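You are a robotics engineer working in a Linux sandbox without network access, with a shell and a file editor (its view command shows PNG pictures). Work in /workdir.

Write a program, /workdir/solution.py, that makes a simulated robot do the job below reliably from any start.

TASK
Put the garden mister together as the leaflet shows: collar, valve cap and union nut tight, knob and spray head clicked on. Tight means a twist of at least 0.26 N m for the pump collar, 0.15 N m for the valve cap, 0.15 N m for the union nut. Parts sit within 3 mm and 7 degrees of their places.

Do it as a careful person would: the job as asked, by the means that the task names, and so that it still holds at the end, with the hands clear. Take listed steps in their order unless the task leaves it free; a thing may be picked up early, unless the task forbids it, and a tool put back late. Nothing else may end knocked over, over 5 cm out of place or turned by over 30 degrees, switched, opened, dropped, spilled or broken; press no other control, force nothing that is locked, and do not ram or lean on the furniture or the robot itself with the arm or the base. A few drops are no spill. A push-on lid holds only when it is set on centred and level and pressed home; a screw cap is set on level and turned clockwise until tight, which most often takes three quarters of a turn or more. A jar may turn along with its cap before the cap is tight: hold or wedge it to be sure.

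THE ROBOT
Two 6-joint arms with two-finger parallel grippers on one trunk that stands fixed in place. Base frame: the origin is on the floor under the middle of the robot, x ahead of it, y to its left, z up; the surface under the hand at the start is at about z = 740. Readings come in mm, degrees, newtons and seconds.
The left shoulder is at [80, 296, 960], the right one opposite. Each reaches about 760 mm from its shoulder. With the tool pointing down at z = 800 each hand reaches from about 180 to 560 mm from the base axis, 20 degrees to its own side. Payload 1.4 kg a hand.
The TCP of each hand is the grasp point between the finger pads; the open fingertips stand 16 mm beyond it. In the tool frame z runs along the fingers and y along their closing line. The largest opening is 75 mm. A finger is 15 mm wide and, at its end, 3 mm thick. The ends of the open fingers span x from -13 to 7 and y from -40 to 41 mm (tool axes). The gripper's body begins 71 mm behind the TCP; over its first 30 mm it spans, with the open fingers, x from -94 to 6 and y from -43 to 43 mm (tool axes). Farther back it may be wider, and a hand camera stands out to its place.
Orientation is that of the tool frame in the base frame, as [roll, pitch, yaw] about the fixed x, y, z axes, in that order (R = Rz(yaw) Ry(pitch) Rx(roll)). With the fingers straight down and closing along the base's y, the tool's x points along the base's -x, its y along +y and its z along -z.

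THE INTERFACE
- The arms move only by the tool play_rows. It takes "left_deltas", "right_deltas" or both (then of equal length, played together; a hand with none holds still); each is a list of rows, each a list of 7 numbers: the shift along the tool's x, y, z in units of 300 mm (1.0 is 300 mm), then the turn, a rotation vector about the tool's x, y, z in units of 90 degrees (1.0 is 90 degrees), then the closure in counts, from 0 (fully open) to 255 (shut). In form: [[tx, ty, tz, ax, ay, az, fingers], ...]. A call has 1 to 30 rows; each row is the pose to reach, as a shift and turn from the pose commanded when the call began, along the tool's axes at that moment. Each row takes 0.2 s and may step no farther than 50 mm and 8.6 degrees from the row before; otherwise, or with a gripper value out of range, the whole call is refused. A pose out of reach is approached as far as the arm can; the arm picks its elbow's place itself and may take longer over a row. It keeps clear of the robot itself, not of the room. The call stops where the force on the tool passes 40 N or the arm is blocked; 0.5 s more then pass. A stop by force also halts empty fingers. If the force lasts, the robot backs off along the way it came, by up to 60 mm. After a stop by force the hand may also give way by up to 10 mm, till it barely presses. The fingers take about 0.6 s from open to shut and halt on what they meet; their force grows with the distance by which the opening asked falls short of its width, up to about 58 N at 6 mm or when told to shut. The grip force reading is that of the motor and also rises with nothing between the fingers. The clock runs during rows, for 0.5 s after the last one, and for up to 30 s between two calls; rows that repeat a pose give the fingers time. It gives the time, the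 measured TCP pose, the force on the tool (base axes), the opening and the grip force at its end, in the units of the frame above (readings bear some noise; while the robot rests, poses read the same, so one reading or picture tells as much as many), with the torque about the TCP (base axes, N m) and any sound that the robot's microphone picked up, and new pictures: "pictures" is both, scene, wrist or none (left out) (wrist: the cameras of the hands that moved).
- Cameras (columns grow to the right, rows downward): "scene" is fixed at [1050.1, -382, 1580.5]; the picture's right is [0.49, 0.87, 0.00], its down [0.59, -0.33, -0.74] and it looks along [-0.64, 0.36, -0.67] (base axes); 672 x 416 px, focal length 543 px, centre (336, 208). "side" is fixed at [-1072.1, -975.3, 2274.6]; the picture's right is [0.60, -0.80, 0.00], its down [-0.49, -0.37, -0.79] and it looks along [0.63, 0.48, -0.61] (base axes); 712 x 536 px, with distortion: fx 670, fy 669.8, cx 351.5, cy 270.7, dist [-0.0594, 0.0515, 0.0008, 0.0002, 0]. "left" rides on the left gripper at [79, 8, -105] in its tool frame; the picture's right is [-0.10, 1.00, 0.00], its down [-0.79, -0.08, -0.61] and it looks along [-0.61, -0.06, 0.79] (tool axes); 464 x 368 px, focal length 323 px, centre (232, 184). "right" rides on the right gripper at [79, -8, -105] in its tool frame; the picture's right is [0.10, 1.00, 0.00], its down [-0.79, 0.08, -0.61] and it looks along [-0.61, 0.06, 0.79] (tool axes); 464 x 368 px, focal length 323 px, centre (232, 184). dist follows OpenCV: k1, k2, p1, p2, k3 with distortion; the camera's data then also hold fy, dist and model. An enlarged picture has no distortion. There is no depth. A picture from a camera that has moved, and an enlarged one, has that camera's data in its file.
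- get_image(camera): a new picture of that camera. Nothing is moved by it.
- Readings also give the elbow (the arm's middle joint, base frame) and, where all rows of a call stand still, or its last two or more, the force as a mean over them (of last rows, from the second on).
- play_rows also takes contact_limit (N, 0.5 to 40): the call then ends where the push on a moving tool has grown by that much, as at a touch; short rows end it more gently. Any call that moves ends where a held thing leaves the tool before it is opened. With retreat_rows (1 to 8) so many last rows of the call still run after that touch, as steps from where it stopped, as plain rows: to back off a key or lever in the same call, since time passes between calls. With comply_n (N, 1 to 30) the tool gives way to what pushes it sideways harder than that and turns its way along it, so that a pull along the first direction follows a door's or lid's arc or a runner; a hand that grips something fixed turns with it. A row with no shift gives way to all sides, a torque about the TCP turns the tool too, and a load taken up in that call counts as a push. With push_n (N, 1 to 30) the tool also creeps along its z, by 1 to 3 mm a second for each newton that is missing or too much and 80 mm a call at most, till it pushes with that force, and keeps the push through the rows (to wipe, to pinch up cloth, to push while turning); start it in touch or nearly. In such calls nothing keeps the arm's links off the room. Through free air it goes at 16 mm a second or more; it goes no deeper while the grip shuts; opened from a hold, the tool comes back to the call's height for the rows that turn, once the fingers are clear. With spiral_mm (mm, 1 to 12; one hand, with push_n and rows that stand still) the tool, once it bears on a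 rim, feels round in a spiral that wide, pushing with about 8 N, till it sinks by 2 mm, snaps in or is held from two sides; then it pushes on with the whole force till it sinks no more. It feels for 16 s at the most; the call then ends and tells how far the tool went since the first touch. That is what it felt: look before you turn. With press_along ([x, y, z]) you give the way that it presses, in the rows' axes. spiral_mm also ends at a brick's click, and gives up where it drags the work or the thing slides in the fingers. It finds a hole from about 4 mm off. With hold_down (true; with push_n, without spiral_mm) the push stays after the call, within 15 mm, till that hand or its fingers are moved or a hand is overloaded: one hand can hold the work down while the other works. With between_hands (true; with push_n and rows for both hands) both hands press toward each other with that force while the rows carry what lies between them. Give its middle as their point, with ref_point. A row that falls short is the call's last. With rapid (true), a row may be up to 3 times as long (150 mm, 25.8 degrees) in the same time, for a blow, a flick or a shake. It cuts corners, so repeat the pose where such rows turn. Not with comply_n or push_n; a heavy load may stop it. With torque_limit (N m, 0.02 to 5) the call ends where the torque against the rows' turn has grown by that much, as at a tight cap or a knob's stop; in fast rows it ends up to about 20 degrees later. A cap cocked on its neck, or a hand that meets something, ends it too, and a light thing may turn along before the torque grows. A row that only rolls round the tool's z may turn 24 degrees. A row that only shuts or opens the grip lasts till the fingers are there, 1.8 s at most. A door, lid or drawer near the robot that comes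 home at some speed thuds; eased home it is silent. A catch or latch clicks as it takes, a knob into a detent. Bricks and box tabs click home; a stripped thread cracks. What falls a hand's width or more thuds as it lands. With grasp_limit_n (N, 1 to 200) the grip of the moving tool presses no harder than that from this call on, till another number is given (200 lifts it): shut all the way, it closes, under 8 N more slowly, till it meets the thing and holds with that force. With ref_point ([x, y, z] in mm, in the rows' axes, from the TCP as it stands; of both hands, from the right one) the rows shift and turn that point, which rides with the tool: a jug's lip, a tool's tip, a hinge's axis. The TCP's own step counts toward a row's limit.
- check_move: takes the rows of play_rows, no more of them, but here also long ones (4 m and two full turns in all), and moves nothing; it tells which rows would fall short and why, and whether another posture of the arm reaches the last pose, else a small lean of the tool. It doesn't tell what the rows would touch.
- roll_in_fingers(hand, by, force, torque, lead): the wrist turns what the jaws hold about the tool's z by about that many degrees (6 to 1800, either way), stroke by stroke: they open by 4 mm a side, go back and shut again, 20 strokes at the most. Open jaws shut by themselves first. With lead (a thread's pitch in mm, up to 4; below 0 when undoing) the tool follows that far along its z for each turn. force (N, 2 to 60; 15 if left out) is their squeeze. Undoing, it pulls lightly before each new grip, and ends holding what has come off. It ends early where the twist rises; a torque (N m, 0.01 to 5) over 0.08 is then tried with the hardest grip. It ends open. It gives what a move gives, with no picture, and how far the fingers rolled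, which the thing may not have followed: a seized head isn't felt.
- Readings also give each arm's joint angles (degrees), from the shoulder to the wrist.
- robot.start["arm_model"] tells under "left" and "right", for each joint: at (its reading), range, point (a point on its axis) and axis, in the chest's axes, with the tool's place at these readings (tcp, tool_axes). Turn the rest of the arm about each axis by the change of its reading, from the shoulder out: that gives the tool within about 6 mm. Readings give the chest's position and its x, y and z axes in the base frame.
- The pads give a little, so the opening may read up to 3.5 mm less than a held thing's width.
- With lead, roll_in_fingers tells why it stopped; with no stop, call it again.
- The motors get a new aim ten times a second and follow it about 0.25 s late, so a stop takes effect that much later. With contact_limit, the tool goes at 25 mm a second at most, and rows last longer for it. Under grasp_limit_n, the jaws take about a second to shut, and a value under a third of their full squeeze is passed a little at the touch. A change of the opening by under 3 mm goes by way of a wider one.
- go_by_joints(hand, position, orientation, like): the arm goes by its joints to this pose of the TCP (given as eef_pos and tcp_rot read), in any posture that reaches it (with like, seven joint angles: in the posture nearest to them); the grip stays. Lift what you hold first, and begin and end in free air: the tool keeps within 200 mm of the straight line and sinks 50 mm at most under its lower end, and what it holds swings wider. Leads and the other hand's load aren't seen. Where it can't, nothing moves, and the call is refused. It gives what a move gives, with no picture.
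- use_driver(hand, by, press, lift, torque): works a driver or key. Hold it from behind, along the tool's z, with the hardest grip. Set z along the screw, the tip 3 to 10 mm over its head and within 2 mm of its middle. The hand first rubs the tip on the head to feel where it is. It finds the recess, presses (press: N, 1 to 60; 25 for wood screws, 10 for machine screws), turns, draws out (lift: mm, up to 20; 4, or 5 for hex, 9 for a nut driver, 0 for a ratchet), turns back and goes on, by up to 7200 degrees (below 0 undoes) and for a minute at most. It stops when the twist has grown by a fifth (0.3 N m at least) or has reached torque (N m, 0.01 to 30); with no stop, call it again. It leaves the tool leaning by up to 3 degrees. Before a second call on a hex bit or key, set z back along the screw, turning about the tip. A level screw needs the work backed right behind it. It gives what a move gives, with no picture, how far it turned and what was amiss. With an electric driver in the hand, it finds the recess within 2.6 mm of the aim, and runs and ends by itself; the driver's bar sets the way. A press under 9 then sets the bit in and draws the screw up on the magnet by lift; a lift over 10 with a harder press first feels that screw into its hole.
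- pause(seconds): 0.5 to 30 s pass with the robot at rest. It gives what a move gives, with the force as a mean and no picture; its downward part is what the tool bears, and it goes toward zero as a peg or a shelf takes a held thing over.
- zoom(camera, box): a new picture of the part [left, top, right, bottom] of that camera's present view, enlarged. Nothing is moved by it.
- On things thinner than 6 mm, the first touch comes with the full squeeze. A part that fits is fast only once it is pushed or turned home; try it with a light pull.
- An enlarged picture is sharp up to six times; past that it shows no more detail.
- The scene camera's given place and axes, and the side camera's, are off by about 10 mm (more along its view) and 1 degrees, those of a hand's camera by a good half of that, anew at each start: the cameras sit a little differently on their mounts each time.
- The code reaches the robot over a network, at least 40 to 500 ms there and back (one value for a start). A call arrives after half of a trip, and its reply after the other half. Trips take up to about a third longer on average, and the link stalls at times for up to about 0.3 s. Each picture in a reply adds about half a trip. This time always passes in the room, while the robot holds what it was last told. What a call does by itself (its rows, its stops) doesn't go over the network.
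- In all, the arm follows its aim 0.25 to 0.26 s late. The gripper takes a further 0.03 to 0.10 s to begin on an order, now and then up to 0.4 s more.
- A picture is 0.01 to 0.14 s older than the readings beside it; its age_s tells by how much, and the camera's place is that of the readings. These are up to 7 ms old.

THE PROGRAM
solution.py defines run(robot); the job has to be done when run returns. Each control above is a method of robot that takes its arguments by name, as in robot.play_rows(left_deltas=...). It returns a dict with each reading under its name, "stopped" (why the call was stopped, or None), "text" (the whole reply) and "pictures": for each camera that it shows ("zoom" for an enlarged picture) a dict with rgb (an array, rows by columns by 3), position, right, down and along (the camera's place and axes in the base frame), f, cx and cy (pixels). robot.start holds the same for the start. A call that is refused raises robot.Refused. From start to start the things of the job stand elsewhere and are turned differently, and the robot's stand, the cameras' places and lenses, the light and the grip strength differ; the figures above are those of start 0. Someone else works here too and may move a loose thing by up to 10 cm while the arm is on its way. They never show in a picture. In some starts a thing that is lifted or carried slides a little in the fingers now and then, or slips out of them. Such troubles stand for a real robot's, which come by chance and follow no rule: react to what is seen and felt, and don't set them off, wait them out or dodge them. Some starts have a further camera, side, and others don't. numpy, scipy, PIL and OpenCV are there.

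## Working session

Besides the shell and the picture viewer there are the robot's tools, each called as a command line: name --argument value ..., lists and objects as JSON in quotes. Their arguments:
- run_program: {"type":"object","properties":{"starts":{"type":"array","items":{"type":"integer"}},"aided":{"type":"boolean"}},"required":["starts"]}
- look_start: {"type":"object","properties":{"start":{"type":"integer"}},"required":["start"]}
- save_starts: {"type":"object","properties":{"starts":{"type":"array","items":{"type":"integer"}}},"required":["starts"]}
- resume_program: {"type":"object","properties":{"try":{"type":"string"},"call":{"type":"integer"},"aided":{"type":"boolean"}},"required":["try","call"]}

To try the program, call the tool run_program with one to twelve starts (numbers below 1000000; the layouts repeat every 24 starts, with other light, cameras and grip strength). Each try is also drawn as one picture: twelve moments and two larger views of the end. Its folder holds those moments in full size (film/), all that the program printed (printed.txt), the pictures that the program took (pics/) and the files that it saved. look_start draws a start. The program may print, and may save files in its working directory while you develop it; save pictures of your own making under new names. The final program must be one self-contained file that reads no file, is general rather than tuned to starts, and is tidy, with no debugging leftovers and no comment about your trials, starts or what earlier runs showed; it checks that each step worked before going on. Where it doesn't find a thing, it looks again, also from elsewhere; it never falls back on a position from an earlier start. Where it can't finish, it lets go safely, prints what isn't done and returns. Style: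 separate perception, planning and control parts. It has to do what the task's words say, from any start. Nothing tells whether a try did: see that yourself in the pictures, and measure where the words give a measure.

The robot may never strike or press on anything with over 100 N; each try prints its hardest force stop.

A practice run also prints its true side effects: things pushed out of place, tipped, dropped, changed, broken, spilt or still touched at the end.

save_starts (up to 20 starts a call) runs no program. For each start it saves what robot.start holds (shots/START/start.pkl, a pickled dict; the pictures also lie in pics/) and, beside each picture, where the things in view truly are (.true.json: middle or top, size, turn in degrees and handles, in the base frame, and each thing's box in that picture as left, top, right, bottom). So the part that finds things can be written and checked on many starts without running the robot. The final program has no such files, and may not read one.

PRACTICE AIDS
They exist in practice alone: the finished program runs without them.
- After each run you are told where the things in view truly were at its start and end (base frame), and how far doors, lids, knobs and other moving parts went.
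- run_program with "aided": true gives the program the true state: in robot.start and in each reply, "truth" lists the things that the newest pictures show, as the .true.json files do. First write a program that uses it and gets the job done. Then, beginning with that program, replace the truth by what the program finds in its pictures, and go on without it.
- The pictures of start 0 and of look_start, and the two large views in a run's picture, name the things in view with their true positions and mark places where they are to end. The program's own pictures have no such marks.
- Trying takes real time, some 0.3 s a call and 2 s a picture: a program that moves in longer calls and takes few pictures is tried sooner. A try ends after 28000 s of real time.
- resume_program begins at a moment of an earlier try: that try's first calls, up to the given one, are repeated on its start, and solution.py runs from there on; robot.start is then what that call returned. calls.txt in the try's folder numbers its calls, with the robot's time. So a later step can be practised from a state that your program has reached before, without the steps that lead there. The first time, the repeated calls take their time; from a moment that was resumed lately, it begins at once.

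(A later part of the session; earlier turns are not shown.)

```bash
cd /workdir && cat src/d_vision.py src/f_scene.py
```

```text
# ======================================================================================
# Perception: fitting a model to the edges of a picture
# ======================================================================================
# A small motion of a body is a twist: three shifts, then three turns about its origin.

PICTURE_SIZE = np.array([464, 368])
EDGE_CONTRAST = 0.05


def spread(shift, turn, rise=None, spin=None):
    """A covariance of twists; `rise` and `spin` are along and about the vertical."""
    return np.diag(np.square([shift, shift, shift if rise is None else rise, turn, turn, turn if spin is None else spin]))


def moved(T, twist):
    return pose(T[:3, 3] + twist[:3], rotation(twist[3:]) @ T[:3, :3])


def twist_between(A, B):
    return np.concatenate([B[..., :3, 3] - A[..., :3, 3],
                           rotation_vector(B[..., :3, :3] @ np.swapaxes(A[..., :3, :3], -1, -2))], -1)


def carry(source, goal):
    """The matrix that turns a twist about one point into the same motion as a twist about another."""
    out = np.eye(6)
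    out[:3, 3:] = np.cross(np.eye(3), goal - source).T
    return out


def saturate(contrast, level=EDGE_CONTRAST):
    return contrast ** 2 / (contrast ** 2 + level ** 2)


def camera_pose(picture):
    axes = np.column_stack([picture[k] for k in ("right", "down", "along")])
    return pose(picture["position"], Rotation.from_matrix(axes).as_matrix())


class View:
    """A hand camera's picture, with the camera's best known pose and the bodies that may hide things in it."""

    def __init__(self, picture, hand, joints, camera, screens=()):
        self.hand, self.joints, self.camera, self.screens = hand, joints, camera, list(screens)
        self.f, self.centre = picture["f"], np.array([picture["cx"], picture["cy"]]) - 0.5
        self.picture = picture
        self.image = cv2.GaussianBlur(np.asarray(picture["rgb"], np.float32), (0, 0), 0.7)
        self.size = np.array(self.image.shape[1::-1])

    @property
    def eye(self):
        return self.camera[:3, 3]

    def move_to(self, camera):
        """Corrects the camera's pose; the hands in the picture go along."""
        change = camera @ invert(self.camera)
        self.camera, self.screens = camera, [Body(body.pieces, change @ body.pose) for body in self.screens]

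    def local(self, points):
        return (points - self.eye) @ self.camera[:3, :3]

    def project(self, points):
        local = self.local(points)
        return self.centre + self.f * local[..., :2] / np.maximum(local[..., 2:], 1.0)

    def rays(self, pixels):
        flat = (pixels - self.centre) / self.f
        return np.concatenate([flat, np.ones_like(flat[..., :1])], -1) @ self.camera[:3, :3].T

    def frames(self, pixels, margin=3):
        return ((pixels > margin) & (pixels < self.size - 1 - margin)).all(-1)

    def shows(self, points, screens=()):
        seen = self.frames(self.project(points))
        for body in [*self.screens, *screens]:
            if seen.any():
                seen[seen] = ~body.blocks(self.eye, points[seen])
        return seen

    def pixel_motion(self, points, origin):
        """How the pixels of points move with a twist about the origin: (n, 2, 6)."""
        local, axes = self.local(points), self.camera[:3, :3].T
        shift = self.f / local[:, 2, None, None] * (axes[:2] - (local[:, :2] / local[:, 2:])[:, :, None] * axes[2])
        return np.concatenate([shift, np.cross((points - origin)[:, None], shift)], -1)

    def edges_across(self, pixels, normals, reach, count=4):
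        """The offsets and strengths of the strongest edges along each normal."""
        steps = np.arange(-int(reach) - 2, int(reach) + 3.0)
        lines = pixels[:, None] + steps[:, None] * normals[:, None]
        along = normals[:, None, ::-1] * [1, -1]
        values = np.mean([cv2.remap(self.image, (lines + k * along).astype(np.float32), None, cv2.INTER_LINEAR,
                                    borderMode=cv2.BORDER_REPLICATE) for k in (-1.5, 0, 1.5)], 0)
        change = (values[:, 2:] - values[:, :-2]) / 2
        slope = np.linalg.norm(change, axis=-1)
        before, here, after = slope[:, :-2], slope[:, 1:-1], slope[:, 2:]
        peak = (here > before) & (here >= after)
        offsets = steps[2:-2] + peak * 0.5 * (before - after) / np.minimum(before - 2 * here + after, -1e-6)
        strengths = peak * saturate(np.linalg.norm(change / (values[:, 1:-1] + 25), axis=-1)[:, 1:-1])
        best = np.argsort(-strengths, 1)[:, :count]
        return np.take_along_axis(offsets, best, 1), np.take_along_axis(strengths, best, 1)

    @cached_property
    def edge_maps(self):
        """For eight directions of the normal: how much of an edge there is at each pixel."""
        gx, gy = (cv2.Sobel(self.image, cv2.CV_32F, *order) / 8 / (self.image + 25) for order in ((1, 0), (0, 1)))
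        xx, xy, yy = (gx * gx).sum(-1), (gx * gy).sum(-1), (gy * gy).sum(-1)
        maps = []
        for angle in np.arange(8) * np.pi / 8:
            c, s = float(np.cos(angle)), float(np.sin(angle))
            across = c * c * xx + 2 * c * s * xy + s * s * yy
            maps.append(across / (across + 4 * (xx + yy - across) + EDGE_CONTRAST ** 2))
        return maps

    def widened_edge_maps(self, width):
        kernel = np.ones((int(width) | 1,) * 2, np.uint8)
        return np.stack([cv2.GaussianBlur(cv2.dilate(m, kernel), (0, 0), 0.35 * width) for m in self.edge_maps])


def direction_bins(tangents):
    return np.round(np.arctan2(tangents[..., 0], -tangents[..., 1]) / (np.pi / 8)).astype(int) % 8


@dataclass
class Sighting:
    """A body's fitted pose, and what the picture alone says about twists from there."""

    view: View
    pose: np.ndarray
    information: np.ndarray
    pull: np.ndarray
    quality: float
    share: float


def visible_outline(view, body, screens, spacing):
    depth = max(view.local(body.pose[:3, 3])[2], 80)
    points, tangents = body.outline(view.eye, spacing * depth / view.f)
    seen = view.shows(points, screens)
    motion = view.pixel_motion(points[seen], body.pose[:3, 3])
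    tangents = unit(np.einsum("nij,nj->ni", motion[..., :3], tangents[seen]) + 1e-9)
    return points[seen], tangents, motion, seen.mean()


def coarse_twists(view, body, prior, screens, count=3):
    """The best few twists on a grid over the ways in which the prior lets the outline move most."""
    points, tangents, motion, _ = visible_outline(view, body, screens, 6)
    if len(points) < 12:
        return [], 0
    keep = np.linspace(0, len(points) - 1, min(len(points), 120)).astype(int)
    points, tangents, motion = points[keep], tangents[keep], motion[keep]
    root = np.linalg.cholesky(prior)
    across = np.einsum("ni,nij->nj", tangents[:, ::-1] * [1, -1], motion) @ root
    _, sizes, modes = np.linalg.svd(across / np.sqrt(len(points)), full_matrices=False)
    step = 1.5
    while np.prod(2 * np.floor(3 * sizes / step) + 1) > 12000:
        step *= 1.2
    axes = [np.arange(-np.floor(3 * s / step), np.floor(3 * s / step) + 1) * step / max(s, 1e-6) for s in sizes]
    grid = np.stack(np.meshgrid(*axes), -1).reshape(-1, 6)
    grid = grid[(grid ** 2).sum(1) < 13]
    twists = grid @ modes @ root.T
    origin = body.pose[:3, 3]
    places = view.project(apply(pose(origin + twists[:, :3], rotation(twists[:, 3:])), points - origin))
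    places = np.clip(places + 0.5, 0, view.size - 1).astype(int)
    scores = view.widened_edge_maps(1.6 * step)[direction_bins(tangents), places[..., 1], places[..., 0]].mean(1)
    scores -= 0.005 * (grid ** 2).sum(1)
    found = []
    while len(found) < count and scores.max() > 0:
        best = scores.argmax()
        found.append(twists[best])
        scores[np.linalg.norm((grid - grid[best]) * sizes, axis=1) < 2.1 * step] = 0
    return found, step


def refine(view, body, prior, screens, twist, blur):
    """Draws the outline onto the edges near it, with ever less tolerance."""
    stiffness = invert(prior)
    for tolerance in np.geomspace(max(blur, 1.5), 0.8, 5):
        T = moved(body.pose, twist)
        points, tangents, motion, share = visible_outline(view, Body(body.pieces, T), screens, 4)
        if len(points) < 15:
            return None
        normals = tangents[:, ::-1] * [1, -1]
        offsets, strengths = view.edges_across(view.project(points), normals, 3 * tolerance + 1)
        J, change = np.einsum("ni,nij->nj", normals, motion), np.zeros(6)
        for _ in range(3):
            match = strengths * np.exp(-0.5 * ((offsets - (J @ change)[:, None]) / tolerance) ** 2)
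            weights = match / (match.sum(1, keepdims=True) + 0.3) / tolerance ** 2 / max(3, len(J) / 40)
            information, pull = (J.T * weights.sum(1)) @ J, J.T @ (weights * offsets).sum(1)
            change = np.linalg.solve(information + stiffness, pull - stiffness @ twist)
        twist = twist + change
    quality = match.max(1).mean() - 0.004 * twist @ stiffness @ twist
    return Sighting(view, moved(body.pose, twist), information, pull - information @ change, quality, share)


def sight(view, body, prior, screens=()):
    """Finds a body near its expected pose; `prior` is the covariance of its twist from there."""
    twists, step = coarse_twists(view, body, prior, screens)
    found = [refine(view, body, prior, screens, twist, 1.3 * step) for twist in twists]
    return max(filter(None, found), key=lambda s: s.quality, default=None)


@lru_cache(maxsize=200)
def hand_blocks(hand, opening):
    return [(Block(piece, 0.8), pose()) for piece in hand_pieces(hand, opening)[:-2]]


def hand_body(hand, opening, T):
    return Body(hand_blocks(hand, round(2 * opening) / 2), T)


def fuse(T, prior, sightings):
    """The pose and its covariance, from an expected pose and sightings of it."""
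    covariance = invert(invert(prior) + sum(s.information for s in sightings))
    return moved(T, covariance @ sum(s.information @ twist_between(T, s.pose) + s.pull for s in sightings)), covariance


def fit_mount(views, opening):
    """The camera's pose on the hand, from views of the open fingers whose camera is given in the tool frame."""
    lever = carry(views[0].eye, np.zeros(3))
    prior = lever @ spread(6, 0.5 * DEG) @ lever.T
    edges = [(Wire(finger_points(edge, side, opening)), pose()) for edge in FINGER_EDGES for side in (-1, 1)]
    best = []
    for guess in filter(None, [sight(view, Body(edges, pose()), prior) for view in views]):
        found = [refine(view, Body(edges, guess.pose), spread(1, 0.3 * DEG), (), np.zeros(6), 2) for view in views]
        best = max(best, [s for s in found if s and s.quality > 0.5], key=lambda ss: sum(s.quality for s in ss))
    if len(best) < 2:
        raise Trouble("the fingers do not show in the hand's camera")
    return invert(fuse(pose(), prior, best)[0]) @ views[0].camera


# ======================================================================================
# Perception: the map of the parts, and the arms' errors that go with it
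# ======================================================================================


@dataclass(eq=False)
class Landmark:
    """An upright part at one place: x, y, z of its foot and its turn."""

    kind: Kind
    state: np.ndarray

    @property
    def pose(self):
        return pose(self.state[:3], about(2, self.state[3]))

    @property
    def body(self):
        return self.kind.body(self.pose)


class Measurement:
    """A sighting in the camera's own axes, with weights that allow for the play in the arm."""

    def __init__(self, landmark, sighting):
        view = sighting.view
        self.landmark, self.hand, self.joints = landmark, view.hand, view.joints
        self.pose = invert(view.camera) @ sighting.pose
        to_camera = np.kron(np.eye(2), view.camera[:3, :3].T)
        covariance = invert(sighting.information + invert(spread(100, 1)))
        self.offset = to_camera @ covariance @ sighting.pull
        ray = self.pose[:3, 3]
        play = spread(0.7 + 0.002 * np.linalg.norm(ray), 0.5 * DEG)
        play[:3, :3] += 0.008 ** 2 * np.outer(ray, ray)
        self.weights = invert(np.linalg.cholesky(to_camera @ covariance @ to_camera.T + play))


class Scene:
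    """Where the loose parts stand. Every sighting also sharpens the models of the arms."""

    def __init__(self):
        self.arms = {hand: ArmModel(hand) for hand in HANDS}
        self.standing = {}
        self.measurements = []
        self.trays, self.leaflet, self.tube_holder = [], None, None
        self.fitted = {}

    def floor(self, point):
        """The height of the table or tray under a point."""
        return TRAY_Z if any((abs(apply(invert(T), point[:3])[:2]) < TRAY_SIZE / 2).all() for T in self.trays) else TABLE_Z

    def place(self, kind, T):
        self.standing[kind] = Landmark(kind, np.append(T[:3, 3], bearing(T[:3, 0]) if kind.marks else 0))

    @property
    def tank(self):
        return self.standing[TANK].pose

    def poses(self):
        """All parts that are not in a hand, by kind."""
        return {**{kind: mark.pose for kind, mark in self.standing.items()},
                **{kind: self.tank @ seat for kind, seat in self.fitted.items()}}

    def mister(self):
        """The tank with what has been fitted to it."""
        return Body(TANK.body(pose()).pieces + [(shape, seat @ T) for kind, seat in self.fitted.items()
                                                for shape, T in kind.body(pose()).pieces], self.tank)

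    def top_ring(self, port):
        """Points, in the tank's axes, just around the top of what stands at a port."""
        shapes = [(kind.shape, seat[2, 3]) for kind, seat in self.fitted.items() if abs(seat[0, 3] - port) < 5]
        rims = np.concatenate([shape.profile + [0, height] for shape, height in shapes + [(PORTS[port], 0)]])
        top = rims[:, 1].max()
        return [port, 0, top + 0.5] + rims[rims[:, 1] > top - 2, 0].max() * heading(np.arange(12) * np.pi / 6)

    def forget(self, kind):
        """Drops a part from the map, with the measurements that may not have been of it."""
        mark = self.standing.pop(kind, None)
        self.measurements = [m for m in self.measurements if m.landmark is not mark]

    def note(self, kind, sighting):
        self.measurements.append(Measurement(self.standing[kind], sighting))

    def camera(self, hand, joints):
        return self.arms[hand].tool(joints) @ self.arms[hand].mount

    def solve(self, rounds=4, views=()):
        """Adjusts the arms' errors and the landmarks to all measurements, giving outliers little weight."""
        data = self.measurements
        marks = list(dict.fromkeys(m.landmark for m in data))
        mark_of = np.array([marks.index(m.landmark) for m in data])
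        hand_of = np.array([HANDS.index(m.hand) for m in data])
        joints, seen, offsets, weights = (np.array([getattr(m, key) for m in data])
                                          for key in ("joints", "pose", "offset", "weights"))
        errors, states = np.array([self.arms[h].errors for h in HANDS]), np.array([m.state for m in marks])
        spreads = [[50, 50, 0.6 if self.trays or m.kind is TANK else 2.2, 0.2 if m.kind.marks else 1e-4] for m in marks]
        stiffness = np.concatenate([ArmModel.ERROR_SPREAD] * 2 + spreads) ** -2.0
        floors = np.array([self.floor(m.state) if self.trays else foot_level(m.kind) for m in marks])

        def residuals(errors, states):
            cameras = np.empty((len(data), 4, 4))
            for i, arm in enumerate(self.arms.values()):
                cameras[hand_of == i] = arm.tool(joints[hand_of == i], errors[i]) @ arm.mount
            expected = invert(cameras) @ pose(states[:, :3], about(2, states[:, 3]))[mark_of]
            return np.einsum("nij,nj->ni", weights, twist_between(seen, expected) - offsets)

        for _ in range(rounds):
            r, rows = residuals(errors, states), np.arange(len(data))
            J = np.zeros((len(data), 6, len(stiffness)))
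            for i, nudge in enumerate(np.eye(errors.shape[1]) * 1e-5):
                J[rows, :, hand_of * len(nudge) + i] = (residuals(errors + nudge, states) - r) * 1e5
            for i, nudge in enumerate(np.eye(4) * 1e-5):
                J[rows, :, errors.size + mark_of * 4 + i] = (residuals(errors, states + nudge) - r) * 1e5
            misfit = (r ** 2).sum(1)
            trust = np.repeat(1 / (1 + misfit / max(9, 2 * np.median(misfit))), 6)
            J = J.reshape(len(trust), -1)
            off = np.concatenate([(errors - ArmModel.USUAL_ERRORS).ravel(), np.outer(states[:, 2] - floors, [0, 0, 1, 0]).ravel()])
            step = np.linalg.solve((J.T * trust) @ J + np.diag(stiffness), -J.T @ (trust * r.ravel()) - stiffness * off)
            errors = errors + step[:errors.size].reshape(errors.shape)
            states = states + step[errors.size:].reshape(states.shape)
        for arm, e in zip(self.arms.values(), errors):
            arm.errors = e
        for mark, state in zip(marks, states):
            mark.state = state
        for view in views:
            view.move_to(self.camera(view.hand, view.joints))


def picture_prior(view, kind, T, doubt):
    """The covariance of a pose that was read off this picture, with the camera's pose in doubt by that angle."""
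    centre = apply(T, kind.centre)
    ray = centre - view.eye
    prior = spread(0.004 * np.linalg.norm(ray), doubt, spin=4 * DEG if kind.marks else 1e-3)
    prior[:3, :3] += (0.01 + 0.6 * doubt) ** 2 * np.outer(ray, ray)
    lever = carry(centre, T[:3, 3])
    return lever @ prior @ lever.T


class Hint:
    """A place where one picture suggests a part. It follows the picture's camera when that is corrected."""

    def __init__(self, kind, score, view, T):
        self.kind, self.score, self.view, self.local = kind, score, view, invert(view.camera) @ T

    @property
    def pose(self):
        kind, eye, T = self.kind, self.view.eye, self.view.camera @ self.local
        ray = apply(T, kind.centre) - eye
        centre = eye + ray * (foot_level(kind) + kind.centre[2] - eye[2]) / ray[2]
        return pose(centre - kind.centre, about(2, bearing(T[:3, 0]) if kind.marks else 0))


def hints_in(finder, kinds):
    return [Hint(kind, score, finder.view, T) for kind in kinds for score, T in finder.find(kind) if score > 0.3]


def unexplained(hints, body, footprint=None):
    """The hints that neither lie behind a body nor stand within the footprint of its points."""
    middles = [apply(hint.pose, hint.kind.centre) for hint in hints]
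    return [hint for hint, middle in zip(hints, middles) if not body.blocks(hint.view.eye, middle[None])[0]
            and (footprint is None or np.linalg.norm((footprint - middle)[:, :2], axis=1).min() > 7)]


def likeliest(hints, radius):
    """The hint that most speaks for. The spring glints like many things, so it comes last."""
    feet = np.array([hint.pose[:3, 3] for hint in hints])
    kinds, views = (np.array([id(getattr(hint, key)) for hint in hints]) for key in ("kind", "view"))
    ranges = np.linalg.norm(feet - [hint.view.eye for hint in hints], axis=1)
    weights = np.array([max(hint.score - (0.5 if hint.kind is TANK else 0.3), 0.01) ** 2 * (0.05 if hint.kind is SPRING else 1)
                        for hint in hints]) * ramp(ranges, 850, 200).clip(0.02)
    agree = (np.linalg.norm(feet - feet[:, None], axis=-1) < radius) & (kinds == kinds[:, None])
    return hints[(sum((agree * weights)[:, views == view].max(1) for view in np.unique(views)) + weights).argmax()]


def left_open(hints, kind, T):
    """The hints that still count once a part is known to be at T."""
    return unexplained([hint for hint in hints if hint.kind is not kind], kind.body(T), apply(T, kind.cloud))


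def note_everywhere(scene, kind, finders, radius, doubt):
    """Notes a placed part in all pictures that show it."""
    for finder in finders:
        for score, T in finder.find(kind, scene.standing[kind].state, radius, 1):
            if score > (0.6 if kind is TANK else 0.35 + 0.003 * radius):
                seen = sight(finder.view, kind.body(T), picture_prior(finder.view, kind, T, doubt))
                if seen and seen.quality > 0.4:
                    scene.note(kind, seen)


def calibrate(scene, finders, hints):
    """Fits the arms' errors to the likeliest places of the parts, and finds the furniture."""
    for radius, doubt in ((45, 3 * DEG), (18, 1 * DEG)):
        scene.standing, scene.measurements, rest = {}, [], hints
        while rest:
            best = likeliest(rest, radius)
            scene.place(best.kind, best.pose)
            note_everywhere(scene, best.kind, finders, radius, doubt)
            rest = left_open(rest, best.kind, best.pose)
        if TANK not in scene.standing or len(scene.measurements) < 8:
            raise Trouble("too few parts show in the pictures")
        scene.solve(10, [finder.view for finder in finders])
        scene.trays, scene.leaflet = find_furniture(finders, scene.standing[TANK].state)
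        hints = unexplained(hints, Body([(LEAFLET, pose())], scene.leaflet))


class Alignment:
    """How a held part truly lies to a spot on the mister.

    The unknowns are three twists: of the holding arm and of the watching arm about the spot, and of the part in the
    fingers about its foot. Each camera ties the held part to the mister across its line of sight.
    """

    def __init__(self, hand, spot, kind, grip):
        self.hand, self.spot, self.kind, self.first_grip = hand, spot, kind, grip
        to_part = np.kron(np.eye(2), grip[:3, :3].T) @ carry(PINCH, grip[:3, 3])
        in_fingers = to_part @ np.diag(np.square([2, 0.4, 2, 0.7 * DEG, 3 * DEG, 0.7 * DEG])) @ to_part.T
        in_fingers[5, 5] += (3 * DEG if kind.marks else 0) ** 2
        self.prior = block_diag(*[spread(3.5, 0.4 * DEG, 2, 1.2 * DEG)] * 2, in_fingers)
        self.state, self.covariance, self.evidence = np.zeros(18), self.prior, {}

    def motion(self, twist):
        return moved(pose(self.spot), twist) @ pose(-self.spot)

    @property
    def grip(self):
        return self.first_grip @ moved(pose(), self.state[12:])

    def part(self, tool):
        """Where the held part is when the arm's model has the tool at that pose."""
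        return self.motion(self.state[:6]) @ tool @ self.grip

    def tool_for(self, T):
        """The opposite: the tool pose that brings the held part to T."""
        return invert(self.motion(self.state[:6])) @ T @ invert(self.grip)

    def seen_by(self, hand):
        """What carries a true pose to where that hand's camera sees it."""
        return invert(self.motion(self.state[:6] if hand == self.hand else self.state[6:12]))

    def take_in(self, label, view, mister, tool):
        """Sights the mister and the held part in a view; a later view with the same label replaces it.

        Returns whether each of the two was seen.
        """
        found = []
        for of_part in (False, True):
            bodies = [Body(body.pieces, self.seen_by(view.hand) @ body.pose) for body in (mister, self.kind.body(self.part(tool)))]
            T, effect = tool @ self.grip, np.zeros((6, 18))
            effect[:, :12] = np.kron([[-1, 0] if view.hand == self.hand else [0, -1]], np.eye(6))
            if of_part:
                effect[:, :6] += np.eye(6)
                effect[:, 12:] = carry(T[:3, 3], self.spot) @ np.kron(np.eye(2), T[:3, :3])
            body = bodies.pop(of_part).about(self.spot)
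            seen = sight(view, body, 1.5 * effect @ self.covariance @ effect.T + spread(0.8, 0.3 * DEG), bodies)
            found.append(seen is not None and seen.quality > 0.38 * (self.kind.clarity if of_part else 1))
            self.evidence.pop((label, view.hand, of_part), None)
            if found[-1]:
                covariance, ray = invert(seen.information + invert(spread(100, 1))), self.spot - view.eye
                twist = effect @ self.state + twist_between(body.pose, seen.pose) + covariance @ seen.pull
                covariance = covariance + spread(0.12 + 70 / view.f, 0.4 * DEG) + block_diag(np.outer(ray, ray) * 1e-4, 0, 0, 0)
                self.evidence[label, view.hand, of_part] = effect.T @ invert(covariance) @ np.column_stack([effect, twist])
            total = sum(self.evidence.values(), np.zeros((18, 19)))
            self.covariance = invert(invert(self.prior) + total[:, :18])
            self.state = self.covariance @ total[:, 18]
        return found
```

```bash
cd /workdir && cat src/g_room.py src/h_grasp.py src/k_control.py
```

```text
# ======================================================================================
# Planning: clearance and routes
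# ======================================================================================

LINK_RADIUS = 45.0
TRUNK = np.concatenate([box([x], np.arange(-450, 451, 15), np.arange(low, high, 15)) for x, low, high in
                        ((162, TABLE_Z, 905), (125, 905, 1020))])
TUBE_HOLDER = Lathe((10, 0), (10, 31), (4, 31))


class Solids:
    """A hand, with what it holds, as convex pieces in the tool frame. The fingertips may come closest to things."""

    def __init__(self, hand, opening, load=None):
        pieces = hand_pieces(hand, opening)
        margins = [0, 0, 2, 2] + [5] * (len(pieces) - 4)
        if load is not None:
            pieces, margins = pieces + [load], margins + [0]
        blocks = [Block(piece, margin) for piece, margin in zip(pieces, margins)]
        self.hand, self.corners = hand, np.concatenate(pieces)
        self.drops = np.repeat(margins, [len(piece) for piece in pieces]) + np.where(np.arange(len(self.corners)) < 16, -30, 0)
        self.planes = np.concatenate([block.planes for block in blocks])
        self.starts = np.cumsum([0] + [len(block.planes) for block in blocks[:-1]])
        self.bounds = self.corners.min(0) - 40, self.corners.max(0) + 40

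    def gap(self, points):
        points = points[((points > self.bounds[0]) & (points < self.bounds[1])).all(1)]
        if not len(points):
            return np.inf
        return np.maximum.reduceat(points @ self.planes[:, :3].T + self.planes[:, 3], self.starts, axis=1).min()


def load_corners(kind, grip):
    """Corners of a prism around a held part, in the tool frame."""
    ring = 1.08 * kind.radius * heading(np.arange(8) * np.pi / 4)
    return apply(grip, np.concatenate([ring, ring + kind.height * UP, [m[:3] for m in kind.marks] or ring]))


def arm_cloud(arm, q, opening):
    """Points all over an arm and its hand."""
    bones = skeleton(arm.hand, q)
    balls = np.concatenate([np.linspace(a, b, 8) for a, b in zip(bones[:-1], bones[1:])])
    around = LINK_RADIUS * unit(box(*[(-1, 1e-3, 1)] * 3))
    hand = np.concatenate([Block(piece).surface(25) for piece in hand_pieces(arm.hand, opening)])
    points = np.concatenate([(balls[:, None] + around).reshape(-1, 3), apply(arm.tool(q), hand)])
    return points[np.unique(np.round(points / 12), axis=0, return_index=True)[1]]


def furniture_cloud(scene):
    points = [TRUNK]
    outline = box((-0.5, 0.5), (-0.5, 0.5), (0,))[[0, 1, 3, 2, 0]]
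    for tray in scene.trays:
        for inset, z in ((0, TRAY_RIM_Z), (8, TRAY_RIM_Z), (0, TRAY_Z + 3), (8, TRAY_Z + 3)):
            corners = outline * np.append(TRAY_SIZE - inset, 0) + (z - TABLE_Z) * UP
            points += [apply(tray, np.linspace(a, b, 80)) for a, b in zip(corners[:-1], corners[1:])]
    if scene.leaflet is not None:
        sheet = LEAFLET.surface(8)
        points.append(apply(scene.leaflet, sheet[np.unique(np.round(sheet / 12), axis=0, return_index=True)[1]]))
    if scene.tube_holder is not None:
        points.append(apply(scene.tube_holder, TUBE_HOLDER.surface(5)))
    return np.concatenate(points)


class Room:
    """What an arm has to keep clear of: the table, the things on it, and points of the other arm."""

    def __init__(self, scene, without=(), other_arm=np.zeros((0, 3))):
        parts = [apply(T, kind.cloud) for kind, T in scene.poses().items() if kind not in without]
        self.arms, self.other_arm = scene.arms, other_arm
        self.points = np.concatenate([furniture_cloud(scene)] + parts)
        self.tall = self.points[(self.points[:, 2] > 800) & (self.points[:, 0] > 170)][::3]

    def clearance(self, solids, joints):
        """The least gap, up to 30 mm, at each of some joint angles."""
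        joints = np.atleast_2d(joints)
        poses, gaps = self.arms[solids.hand].tool(joints), []
        for T, bones in zip(poses, skeleton(solids.hand, joints)):
            local, gap = invert(T), (apply(T, solids.corners)[:, 2] - solids.drops).min() - TRAY_Z
            for points, tall, margin in ((self.points, self.tall, 0), (self.other_arm, self.other_arm, 18)):
                gap = min(gap, solids.gap(apply(local, points)) - margin)
                for a, b in zip(bones[1:-1], bones[2:]) if len(tall) else ():
                    nearest = a + np.clip((tall - a) @ (b - a) / ((b - a) @ (b - a)), 0, 1)[:, None] * (b - a)
                    gap = min(gap, np.sqrt(((tall - nearest) ** 2).sum(1).min()) - LINK_RADIUS - margin)
            gaps.append(min(gap, 30))
        return np.array(gaps)


def stance(hand, azimuth, reach, height, turn=0, tilt=15):
    """A tool pose given about the arm's base, in degrees that count towards the arm's own side."""
    side = outward(hand) * DEG
    position = arm_base(hand) * [1, 1, 0] + reach * heading(azimuth * side) + height * UP
    return pose(position, hand_rotation((azimuth + turn) * side, tilt * DEG))


def parked(hand):
    return inverse(hand, stance(hand, 35, 280, 1040))


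def plan_route(room, solids, start, goal):
    """Stops on a way by the joints. The gap it keeps grows with the distance from either end."""
    arm = room.arms[solids.hand]
    ends, end_gaps = arm.tool(np.array([start, goal]))[:, :3, 3], room.clearance(solids, [start, goal])

    def free(stops):
        for a, b in zip(stops[:-1], stops[1:]):
            joints = np.linspace(a, b, int(abs(b - a).max() / (1.5 * DEG)) + 2)
            away = np.linalg.norm(arm.tool(joints)[:, None, :3, 3] - ends, axis=-1)
            needed = np.minimum((np.minimum(end_gaps, 8) + 0.15 * away).min(1), 18) - 1.5
            if any((room.clearance(solids, joints[k::4]) < needed[k::4]).any() for k in range(min(4, len(joints)))):
                return False
        return True

    def raised(q, fraction):
        return q + fraction * (inverse(solids.hand, stance(solids.hand, 0, 300, 1090)) - q) * [0, 1, 1, 1, 1, 0]

    rng = np.random.default_rng(0)
    routes = [[]] + [[raised(start, a), raised(goal, b)] for a, b in sorted(
        ((a, b) for a in (0, 0.2, 0.4, 0.7, 1) for b in (0, 0.2, 0.4, 0.7, 1) if a + b), key=sum)]
    routes += [[np.clip(raised(q, rng.random()) + rng.normal(0, 12 * DEG, 6), JOINT_LOW + 0.1, JOINT_HIGH - 0.1)
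                for q in (start, goal)] for _ in range(80)]
    for stops in routes:
        if free([start, *stops, goal]):
            return [*stops, goal]
    raise Trouble("there is no free way for the arm")


# ======================================================================================
# Planning: grasps, screwing strokes and viewpoints
# ======================================================================================
# A hand takes an upright part with its closing line level. Its tilt stays the same from pick to place; its yaw is free.

FINGERTIP = np.array([[7.0, 0, 16.3], [-4.0, 0, 16.3]])
TILTS = np.arange(0, 61, 5) * DEG
YAWS = np.arange(-175, 180, 5) * DEG
BACK_OFF = 70.0


def grasp_poses(foot, low, yaws, tilt):
    """Tool poses whose fingers reach down to `low` above a part's foot."""
    R = hand_rotation(yaws, tilt)
    drop = -((FINGERTIP - PINCH) @ hand_rotation(0.0, tilt)[2]).min()
    return pose(foot + (low + drop) * UP - R @ PINCH, R)


def backed(T, way=BACK_OFF):
    return T @ pose([0, 0, -way])


def stack_top(scene, step):
    """The height of the highest thing at a step's port."""
    return scene.top_ring(step.port)[0, 2] - 0.5


def ease(room, solids, paths, least_gap=1.5):
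    """How well each path of tool poses (n, k, 4, 4) can be followed: 0 at best, minus infinity if not at all."""
    arm = room.arms[solids.hand]
    slack, scores = arm.slack(paths).min(1), np.full(len(paths), -np.inf)
    for i in np.flatnonzero(slack > 2 * DEG):
        joints = arm.joints(paths[i])
        gap = room.clearance(solids, joints[0]).min()
        gap = min(gap, room.clearance(solids, joints[1:]).min(initial=30)) if gap > least_gap else gap
        if gap > least_gap:
            scores[i] = -4 * ramp(gap, 9, 0) ** 2 - 2 * ramp(slack[i], 25 * DEG, 0) ** 2 - 0.3 * joints[0, 4] ** 2
    return scores


@dataclass
class Grasp:
    hand: str
    tilt: float
    low: float
    opening: float
    pick_yaw: float
    place_yaw: float
    score: float


def pick_ease(room, step, T, hand, tilt, low, opening):
    tools = grasp_poses(T[:3, 3], low, YAWS, tilt)
    lift = shifted(tools, (45 if step.kind is TUBE else 30) * UP)
    scores = ease(room, Solids(hand, opening), np.stack([tools, backed(tools, 15), backed(tools, 40), backed(tools), lift], 1))
    if step.kind.extras:
        fingers, extras = Solids(hand, step.width), apply(T, step.kind.cloud)
        extras = extras[np.linalg.norm((extras - T[:3, 3])[:, :2], axis=1) > step.kind.radius + 1]
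        scores[[fingers.gap(apply(invert(tool), extras)) < 2 for tool in tools]] = -np.inf
    return scores


def place_ease(room, scene, step, hand, tilt, low):
    tools = grasp_poses(apply(scene.tank, step.place()[:3, 3]), low, YAWS, tilt)
    rise = (stack_top(scene, step) + 25 - step.seat) * UP
    paths = np.stack([tools, shifted(tools, rise / 2), shifted(tools, rise), backed(tools, 20), backed(tools)], 1)
    return ease(room, Solids(hand, step.width + 9), paths)


def run_lengths(free):
    """For each yaw, how far a hand can turn clockwise from it while `free` holds."""
    lengths = np.zeros(len(free))
    for i in np.flatnonzero(free[1:] & free[:-1]) + 1:
        lengths[i] = lengths[i - 1] + YAWS[1] - YAWS[0]
    return lengths


def plan_grasp(scene, step):
    """The best way to take a standing part and put it in its place with one hand, or None."""
    room, T, options = Room(scene, without=[step.kind]), scene.standing[step.kind].pose, []
    for hand in HANDS:
        for tilt in TILTS:
            if options and max(g.score for g in options) > -tilt / (30 * DEG):
                break
            place = place_ease(room, scene, step, hand, tilt, step.low)
            if step.twist:
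                place -= 3 * ramp(run_lengths(np.isfinite(place)), 90 * DEG, 0)
            for opening, cost in ((step.width + 16, 0), (step.width + 9, 0.7)) if np.isfinite(place).any() else ():
                total = pick_ease(room, step, T, hand, tilt, step.low, min(opening, FULL_OPENING))[:, None] + place
                if step.kind.marks:
                    turn = bearing((scene.tank @ step.place())[:3, 0]) - bearing(T[:3, 0])
                    total[abs(wrap(YAWS - YAWS[:, None] - turn)) > 2.6 * DEG] = -np.inf
                i, j = np.unravel_index(total.argmax(), total.shape)
                if np.isfinite(total[i, j]):
                    options.append(Grasp(hand, tilt, step.low, opening, YAWS[i], YAWS[j], total[i, j] - cost - tilt / (30 * DEG)))
    return max(options, key=lambda g: g.score, default=None)


def plan_viewpoint(room, hand, spot, features, screens, other_eye=None):
    """Joint angles from which a hand's camera sees the features near a spot well, and across the other camera's view."""
    arm = room.arms[hand]
    yaw, tilt, right, down, reach = (a.ravel() for a in np.meshgrid(
        YAWS[::2], np.arange(0, 60, 12) * DEG, (-0.45, 0, 0.45), (-0.38, -0.22), (210, 260, 320, 400)))
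    R = hand_rotation(yaw, tilt)
    rays = np.einsum("nij,nj->ni", R @ arm.mount[:3, :3], unit(np.stack([right, down, np.ones_like(right)], -1)))
    eyes = spot - reach[:, None] * rays
    tools = pose(eyes - R @ arm.mount[:3, 3], R)
    information = (np.eye(3) - rays[:, None] * rays[..., None]) / (reach[:, None, None] + 200) ** 2 + 1e-7 * np.eye(3)
    if other_eye is not None:
        information += (np.eye(3) - np.outer(*[unit(spot - other_eye)] * 2)) / 350 ** 2
    scores = -np.log(np.trace(invert(information), axis1=1, axis2=2)) / 2 - 1.5 * (np.arcsin(-rays[:, 2]) - 33 * DEG) ** 2
    scores[arm.slack(tools) < 6 * DEG] = -np.inf
    solids, best = Solids(hand, 3), (-np.inf, None)
    for i in np.argsort(-scores):
        if scores[i] <= best[0]:
            break
        hidden = [np.mean([body.blocks(eyes[i], points) for body in screens], 0).astype(bool).mean() for points in features]
        score = scores[i] + 1.2 * np.log(1.02 - np.array(hidden)).mean() - 0.03
        if score > best[0] and room.clearance(solids, arm.joints(tools[i]))[0] > 15:
            best = score, arm.joints(tools[i])
    return best[1]


# ======================================================================================
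# Control: the link to the robot
# ======================================================================================


def read_pose(reply, hand):
    return pose(reply[f"{hand}_eef_pos"], Rotation.from_euler("xyz", reply[f"{hand}_tcp_rot"], degrees=True).as_matrix())


def eased(count):
    """Fractions of a way that start and end gently."""
    t = np.arange(1, count + 1) / count
    return 0.5 * t + 0.5 * t * t * (3 - 2 * t)


class Link:
    """Moves the arms in true poses and hands back pictures as views.

    `aims` are the joint angles at which the arms would come to rest in free air; in touch with something they differ
    from the readings.
    """

    def __init__(self, robot, arms):
        self.robot, self.arms, self.reply = robot, arms, robot.start
        self.closure = dict.fromkeys(HANDS, 0.0)
        self.first_pictures = {hand: self.reply["pictures"][hand] for hand in HANDS}
        self.given_mount = {h: invert(read_pose(self.reply, h)) @ camera_pose(self.first_pictures[h]) for h in HANDS}
        self.aims = {hand: self.joints(hand) for hand in HANDS}

    def joints(self, hand):
        return inverse(hand, read_pose(self.reply, hand))

    def tool(self, hand):
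        return self.arms[hand].tool(self.joints(hand))

    def aim(self, hand):
        return self.arms[hand].tool(self.aims[hand])

    def opening(self, hand):
        return self.reply[f"{hand}_width"]

    def play(self, paths, **options):
        """Plays joint paths of equal length, given by hand. Returns whether they ran to their end."""
        options.setdefault("pictures", "none")
        for first in range(0, len(next(iter(paths.values()))), 30):
            rows = {}
            for hand, path in paths.items():
                steps = invert(forward(hand, self.aims[hand])) @ forward(hand, path[first:first + 30])
                rows[f"{hand}_deltas"] = np.column_stack([steps[:, :3, 3] / 300, rotation_vector(steps[:, :3, :3]) / (90 * DEG),
                                                          np.full(len(steps), self.closure[hand])]).tolist()
            self.reply = self.robot.play_rows(**rows, **options)
            cut_short = self.reply["stopped"] or "out of reach" in self.reply["text"]
            for hand, path in paths.items():
                self.aims[hand] = self.joints(hand) if cut_short else path[first:first + 30][-1]
            if cut_short:
                return False
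        return True

    def swing(self, routes, **options):
        """Goes by the joints through the stops of each hand's route."""
        paths = {}
        for hand, stops in routes.items():
            stops = np.array([self.aims[hand], *stops])
            fine = np.concatenate([np.linspace(a, b, 20) for a, b in zip(stops[:-1], stops[1:])])
            poses = forward(hand, fine)
            steps = twist_between(poses[:-1], poses[1:])
            effort = np.maximum(np.linalg.norm(steps[:, :3], axis=1) / 30, np.linalg.norm(steps[:, 3:], axis=1) / (5.5 * DEG))
            paths[hand] = fine, np.append(0, np.cumsum(np.maximum(effort, abs(np.diff(fine, axis=0)).max(1) / (6 * DEG))))
        fractions = np.append(eased(int(max(effort[-1] for _, effort in paths.values())) + 2), 1)
        return self.play({hand: np.column_stack([np.interp(fractions * effort[-1], effort, column) for column in fine.T])
                          for hand, (fine, effort) in paths.items()}, **options)

    def slide(self, hand, goal, step=15.0, **options):
        """Goes to a pose in a straight line, by about `step` mm a row."""
        shift, turn = distance(self.aim(hand), goal)
        count = int(max(shift / step, turn / (4 * DEG))) + 1
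        return self.play({hand: self.arms[hand].joints(blend(self.aim(hand), goal, np.append(eased(count), 1)))}, **options)

    def settle(self, hand, goal, tolerance=0.9):
        """Takes up what the soft joints fall short of a pose."""
        for _ in range(3):
            shift, turn = distance(self.tool(hand), goal)
            if shift + 60 * turn < tolerance:
                break
            self.aims[hand] = self.joints(hand)
            self.slide(hand, goal)

    def set_opening(self, hand, opening):
        """The opening for the rows that follow."""
        self.closure[hand] = float(255 * (1 - np.clip(opening / FULL_OPENING, 0, 1)))

    def wanted_opening(self, hand):
        return FULL_OPENING * (1 - self.closure[hand] / 255)

    def grip(self, hand, opening, **options):
        self.set_opening(hand, opening)
        self.play({hand: np.tile(self.aims[hand], (2, 1))}, **options)
        return self.opening(hand)

    def as_view(self, hand, picture):
        arm = self.arms[hand]
        joints = inverse(hand, camera_pose(picture) @ invert(self.given_mount[hand]))
        hands = [hand_body(h, self.opening(h), arm.tool(joints) if h == hand else self.tool(h)) for h in HANDS]
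        return View(picture, hand, joints, arm.tool(joints) @ arm.mount, hands)

    def view(self, hand):
        return self.as_view(hand, self.robot.get_image(camera=hand)["pictures"][hand])

    def closeup(self, hand, points, margin):
        """An enlarged view of some points and `margin` mm around them, or None if they are out of sight."""
        lens = self.first_pictures[hand]
        local = apply(invert(self.tool(hand) @ self.arms[hand].mount), points)
        pixels = [lens["cx"], lens["cy"]] + lens["f"] * local[:, :2] / np.maximum(local[:, 2:], 1)
        pad = margin * lens["f"] / max(local[:, 2].min(), 50)
        low, high = np.maximum(pixels.min(0) - pad, 0), np.minimum(pixels.max(0) + pad, PICTURE_SIZE)
        if (high - low < 8).any():
            return None
        size = PICTURE_SIZE * np.clip(((high - low) / PICTURE_SIZE).max(), 1 / 5.9, 0.99)
        corner = np.clip((low + high - size) / 2, 0, PICTURE_SIZE - size)
        reply = self.robot.zoom(camera=hand, box=np.append(corner, corner + size).tolist())
        return self.as_view(hand, reply["pictures"]["zoom"])
```

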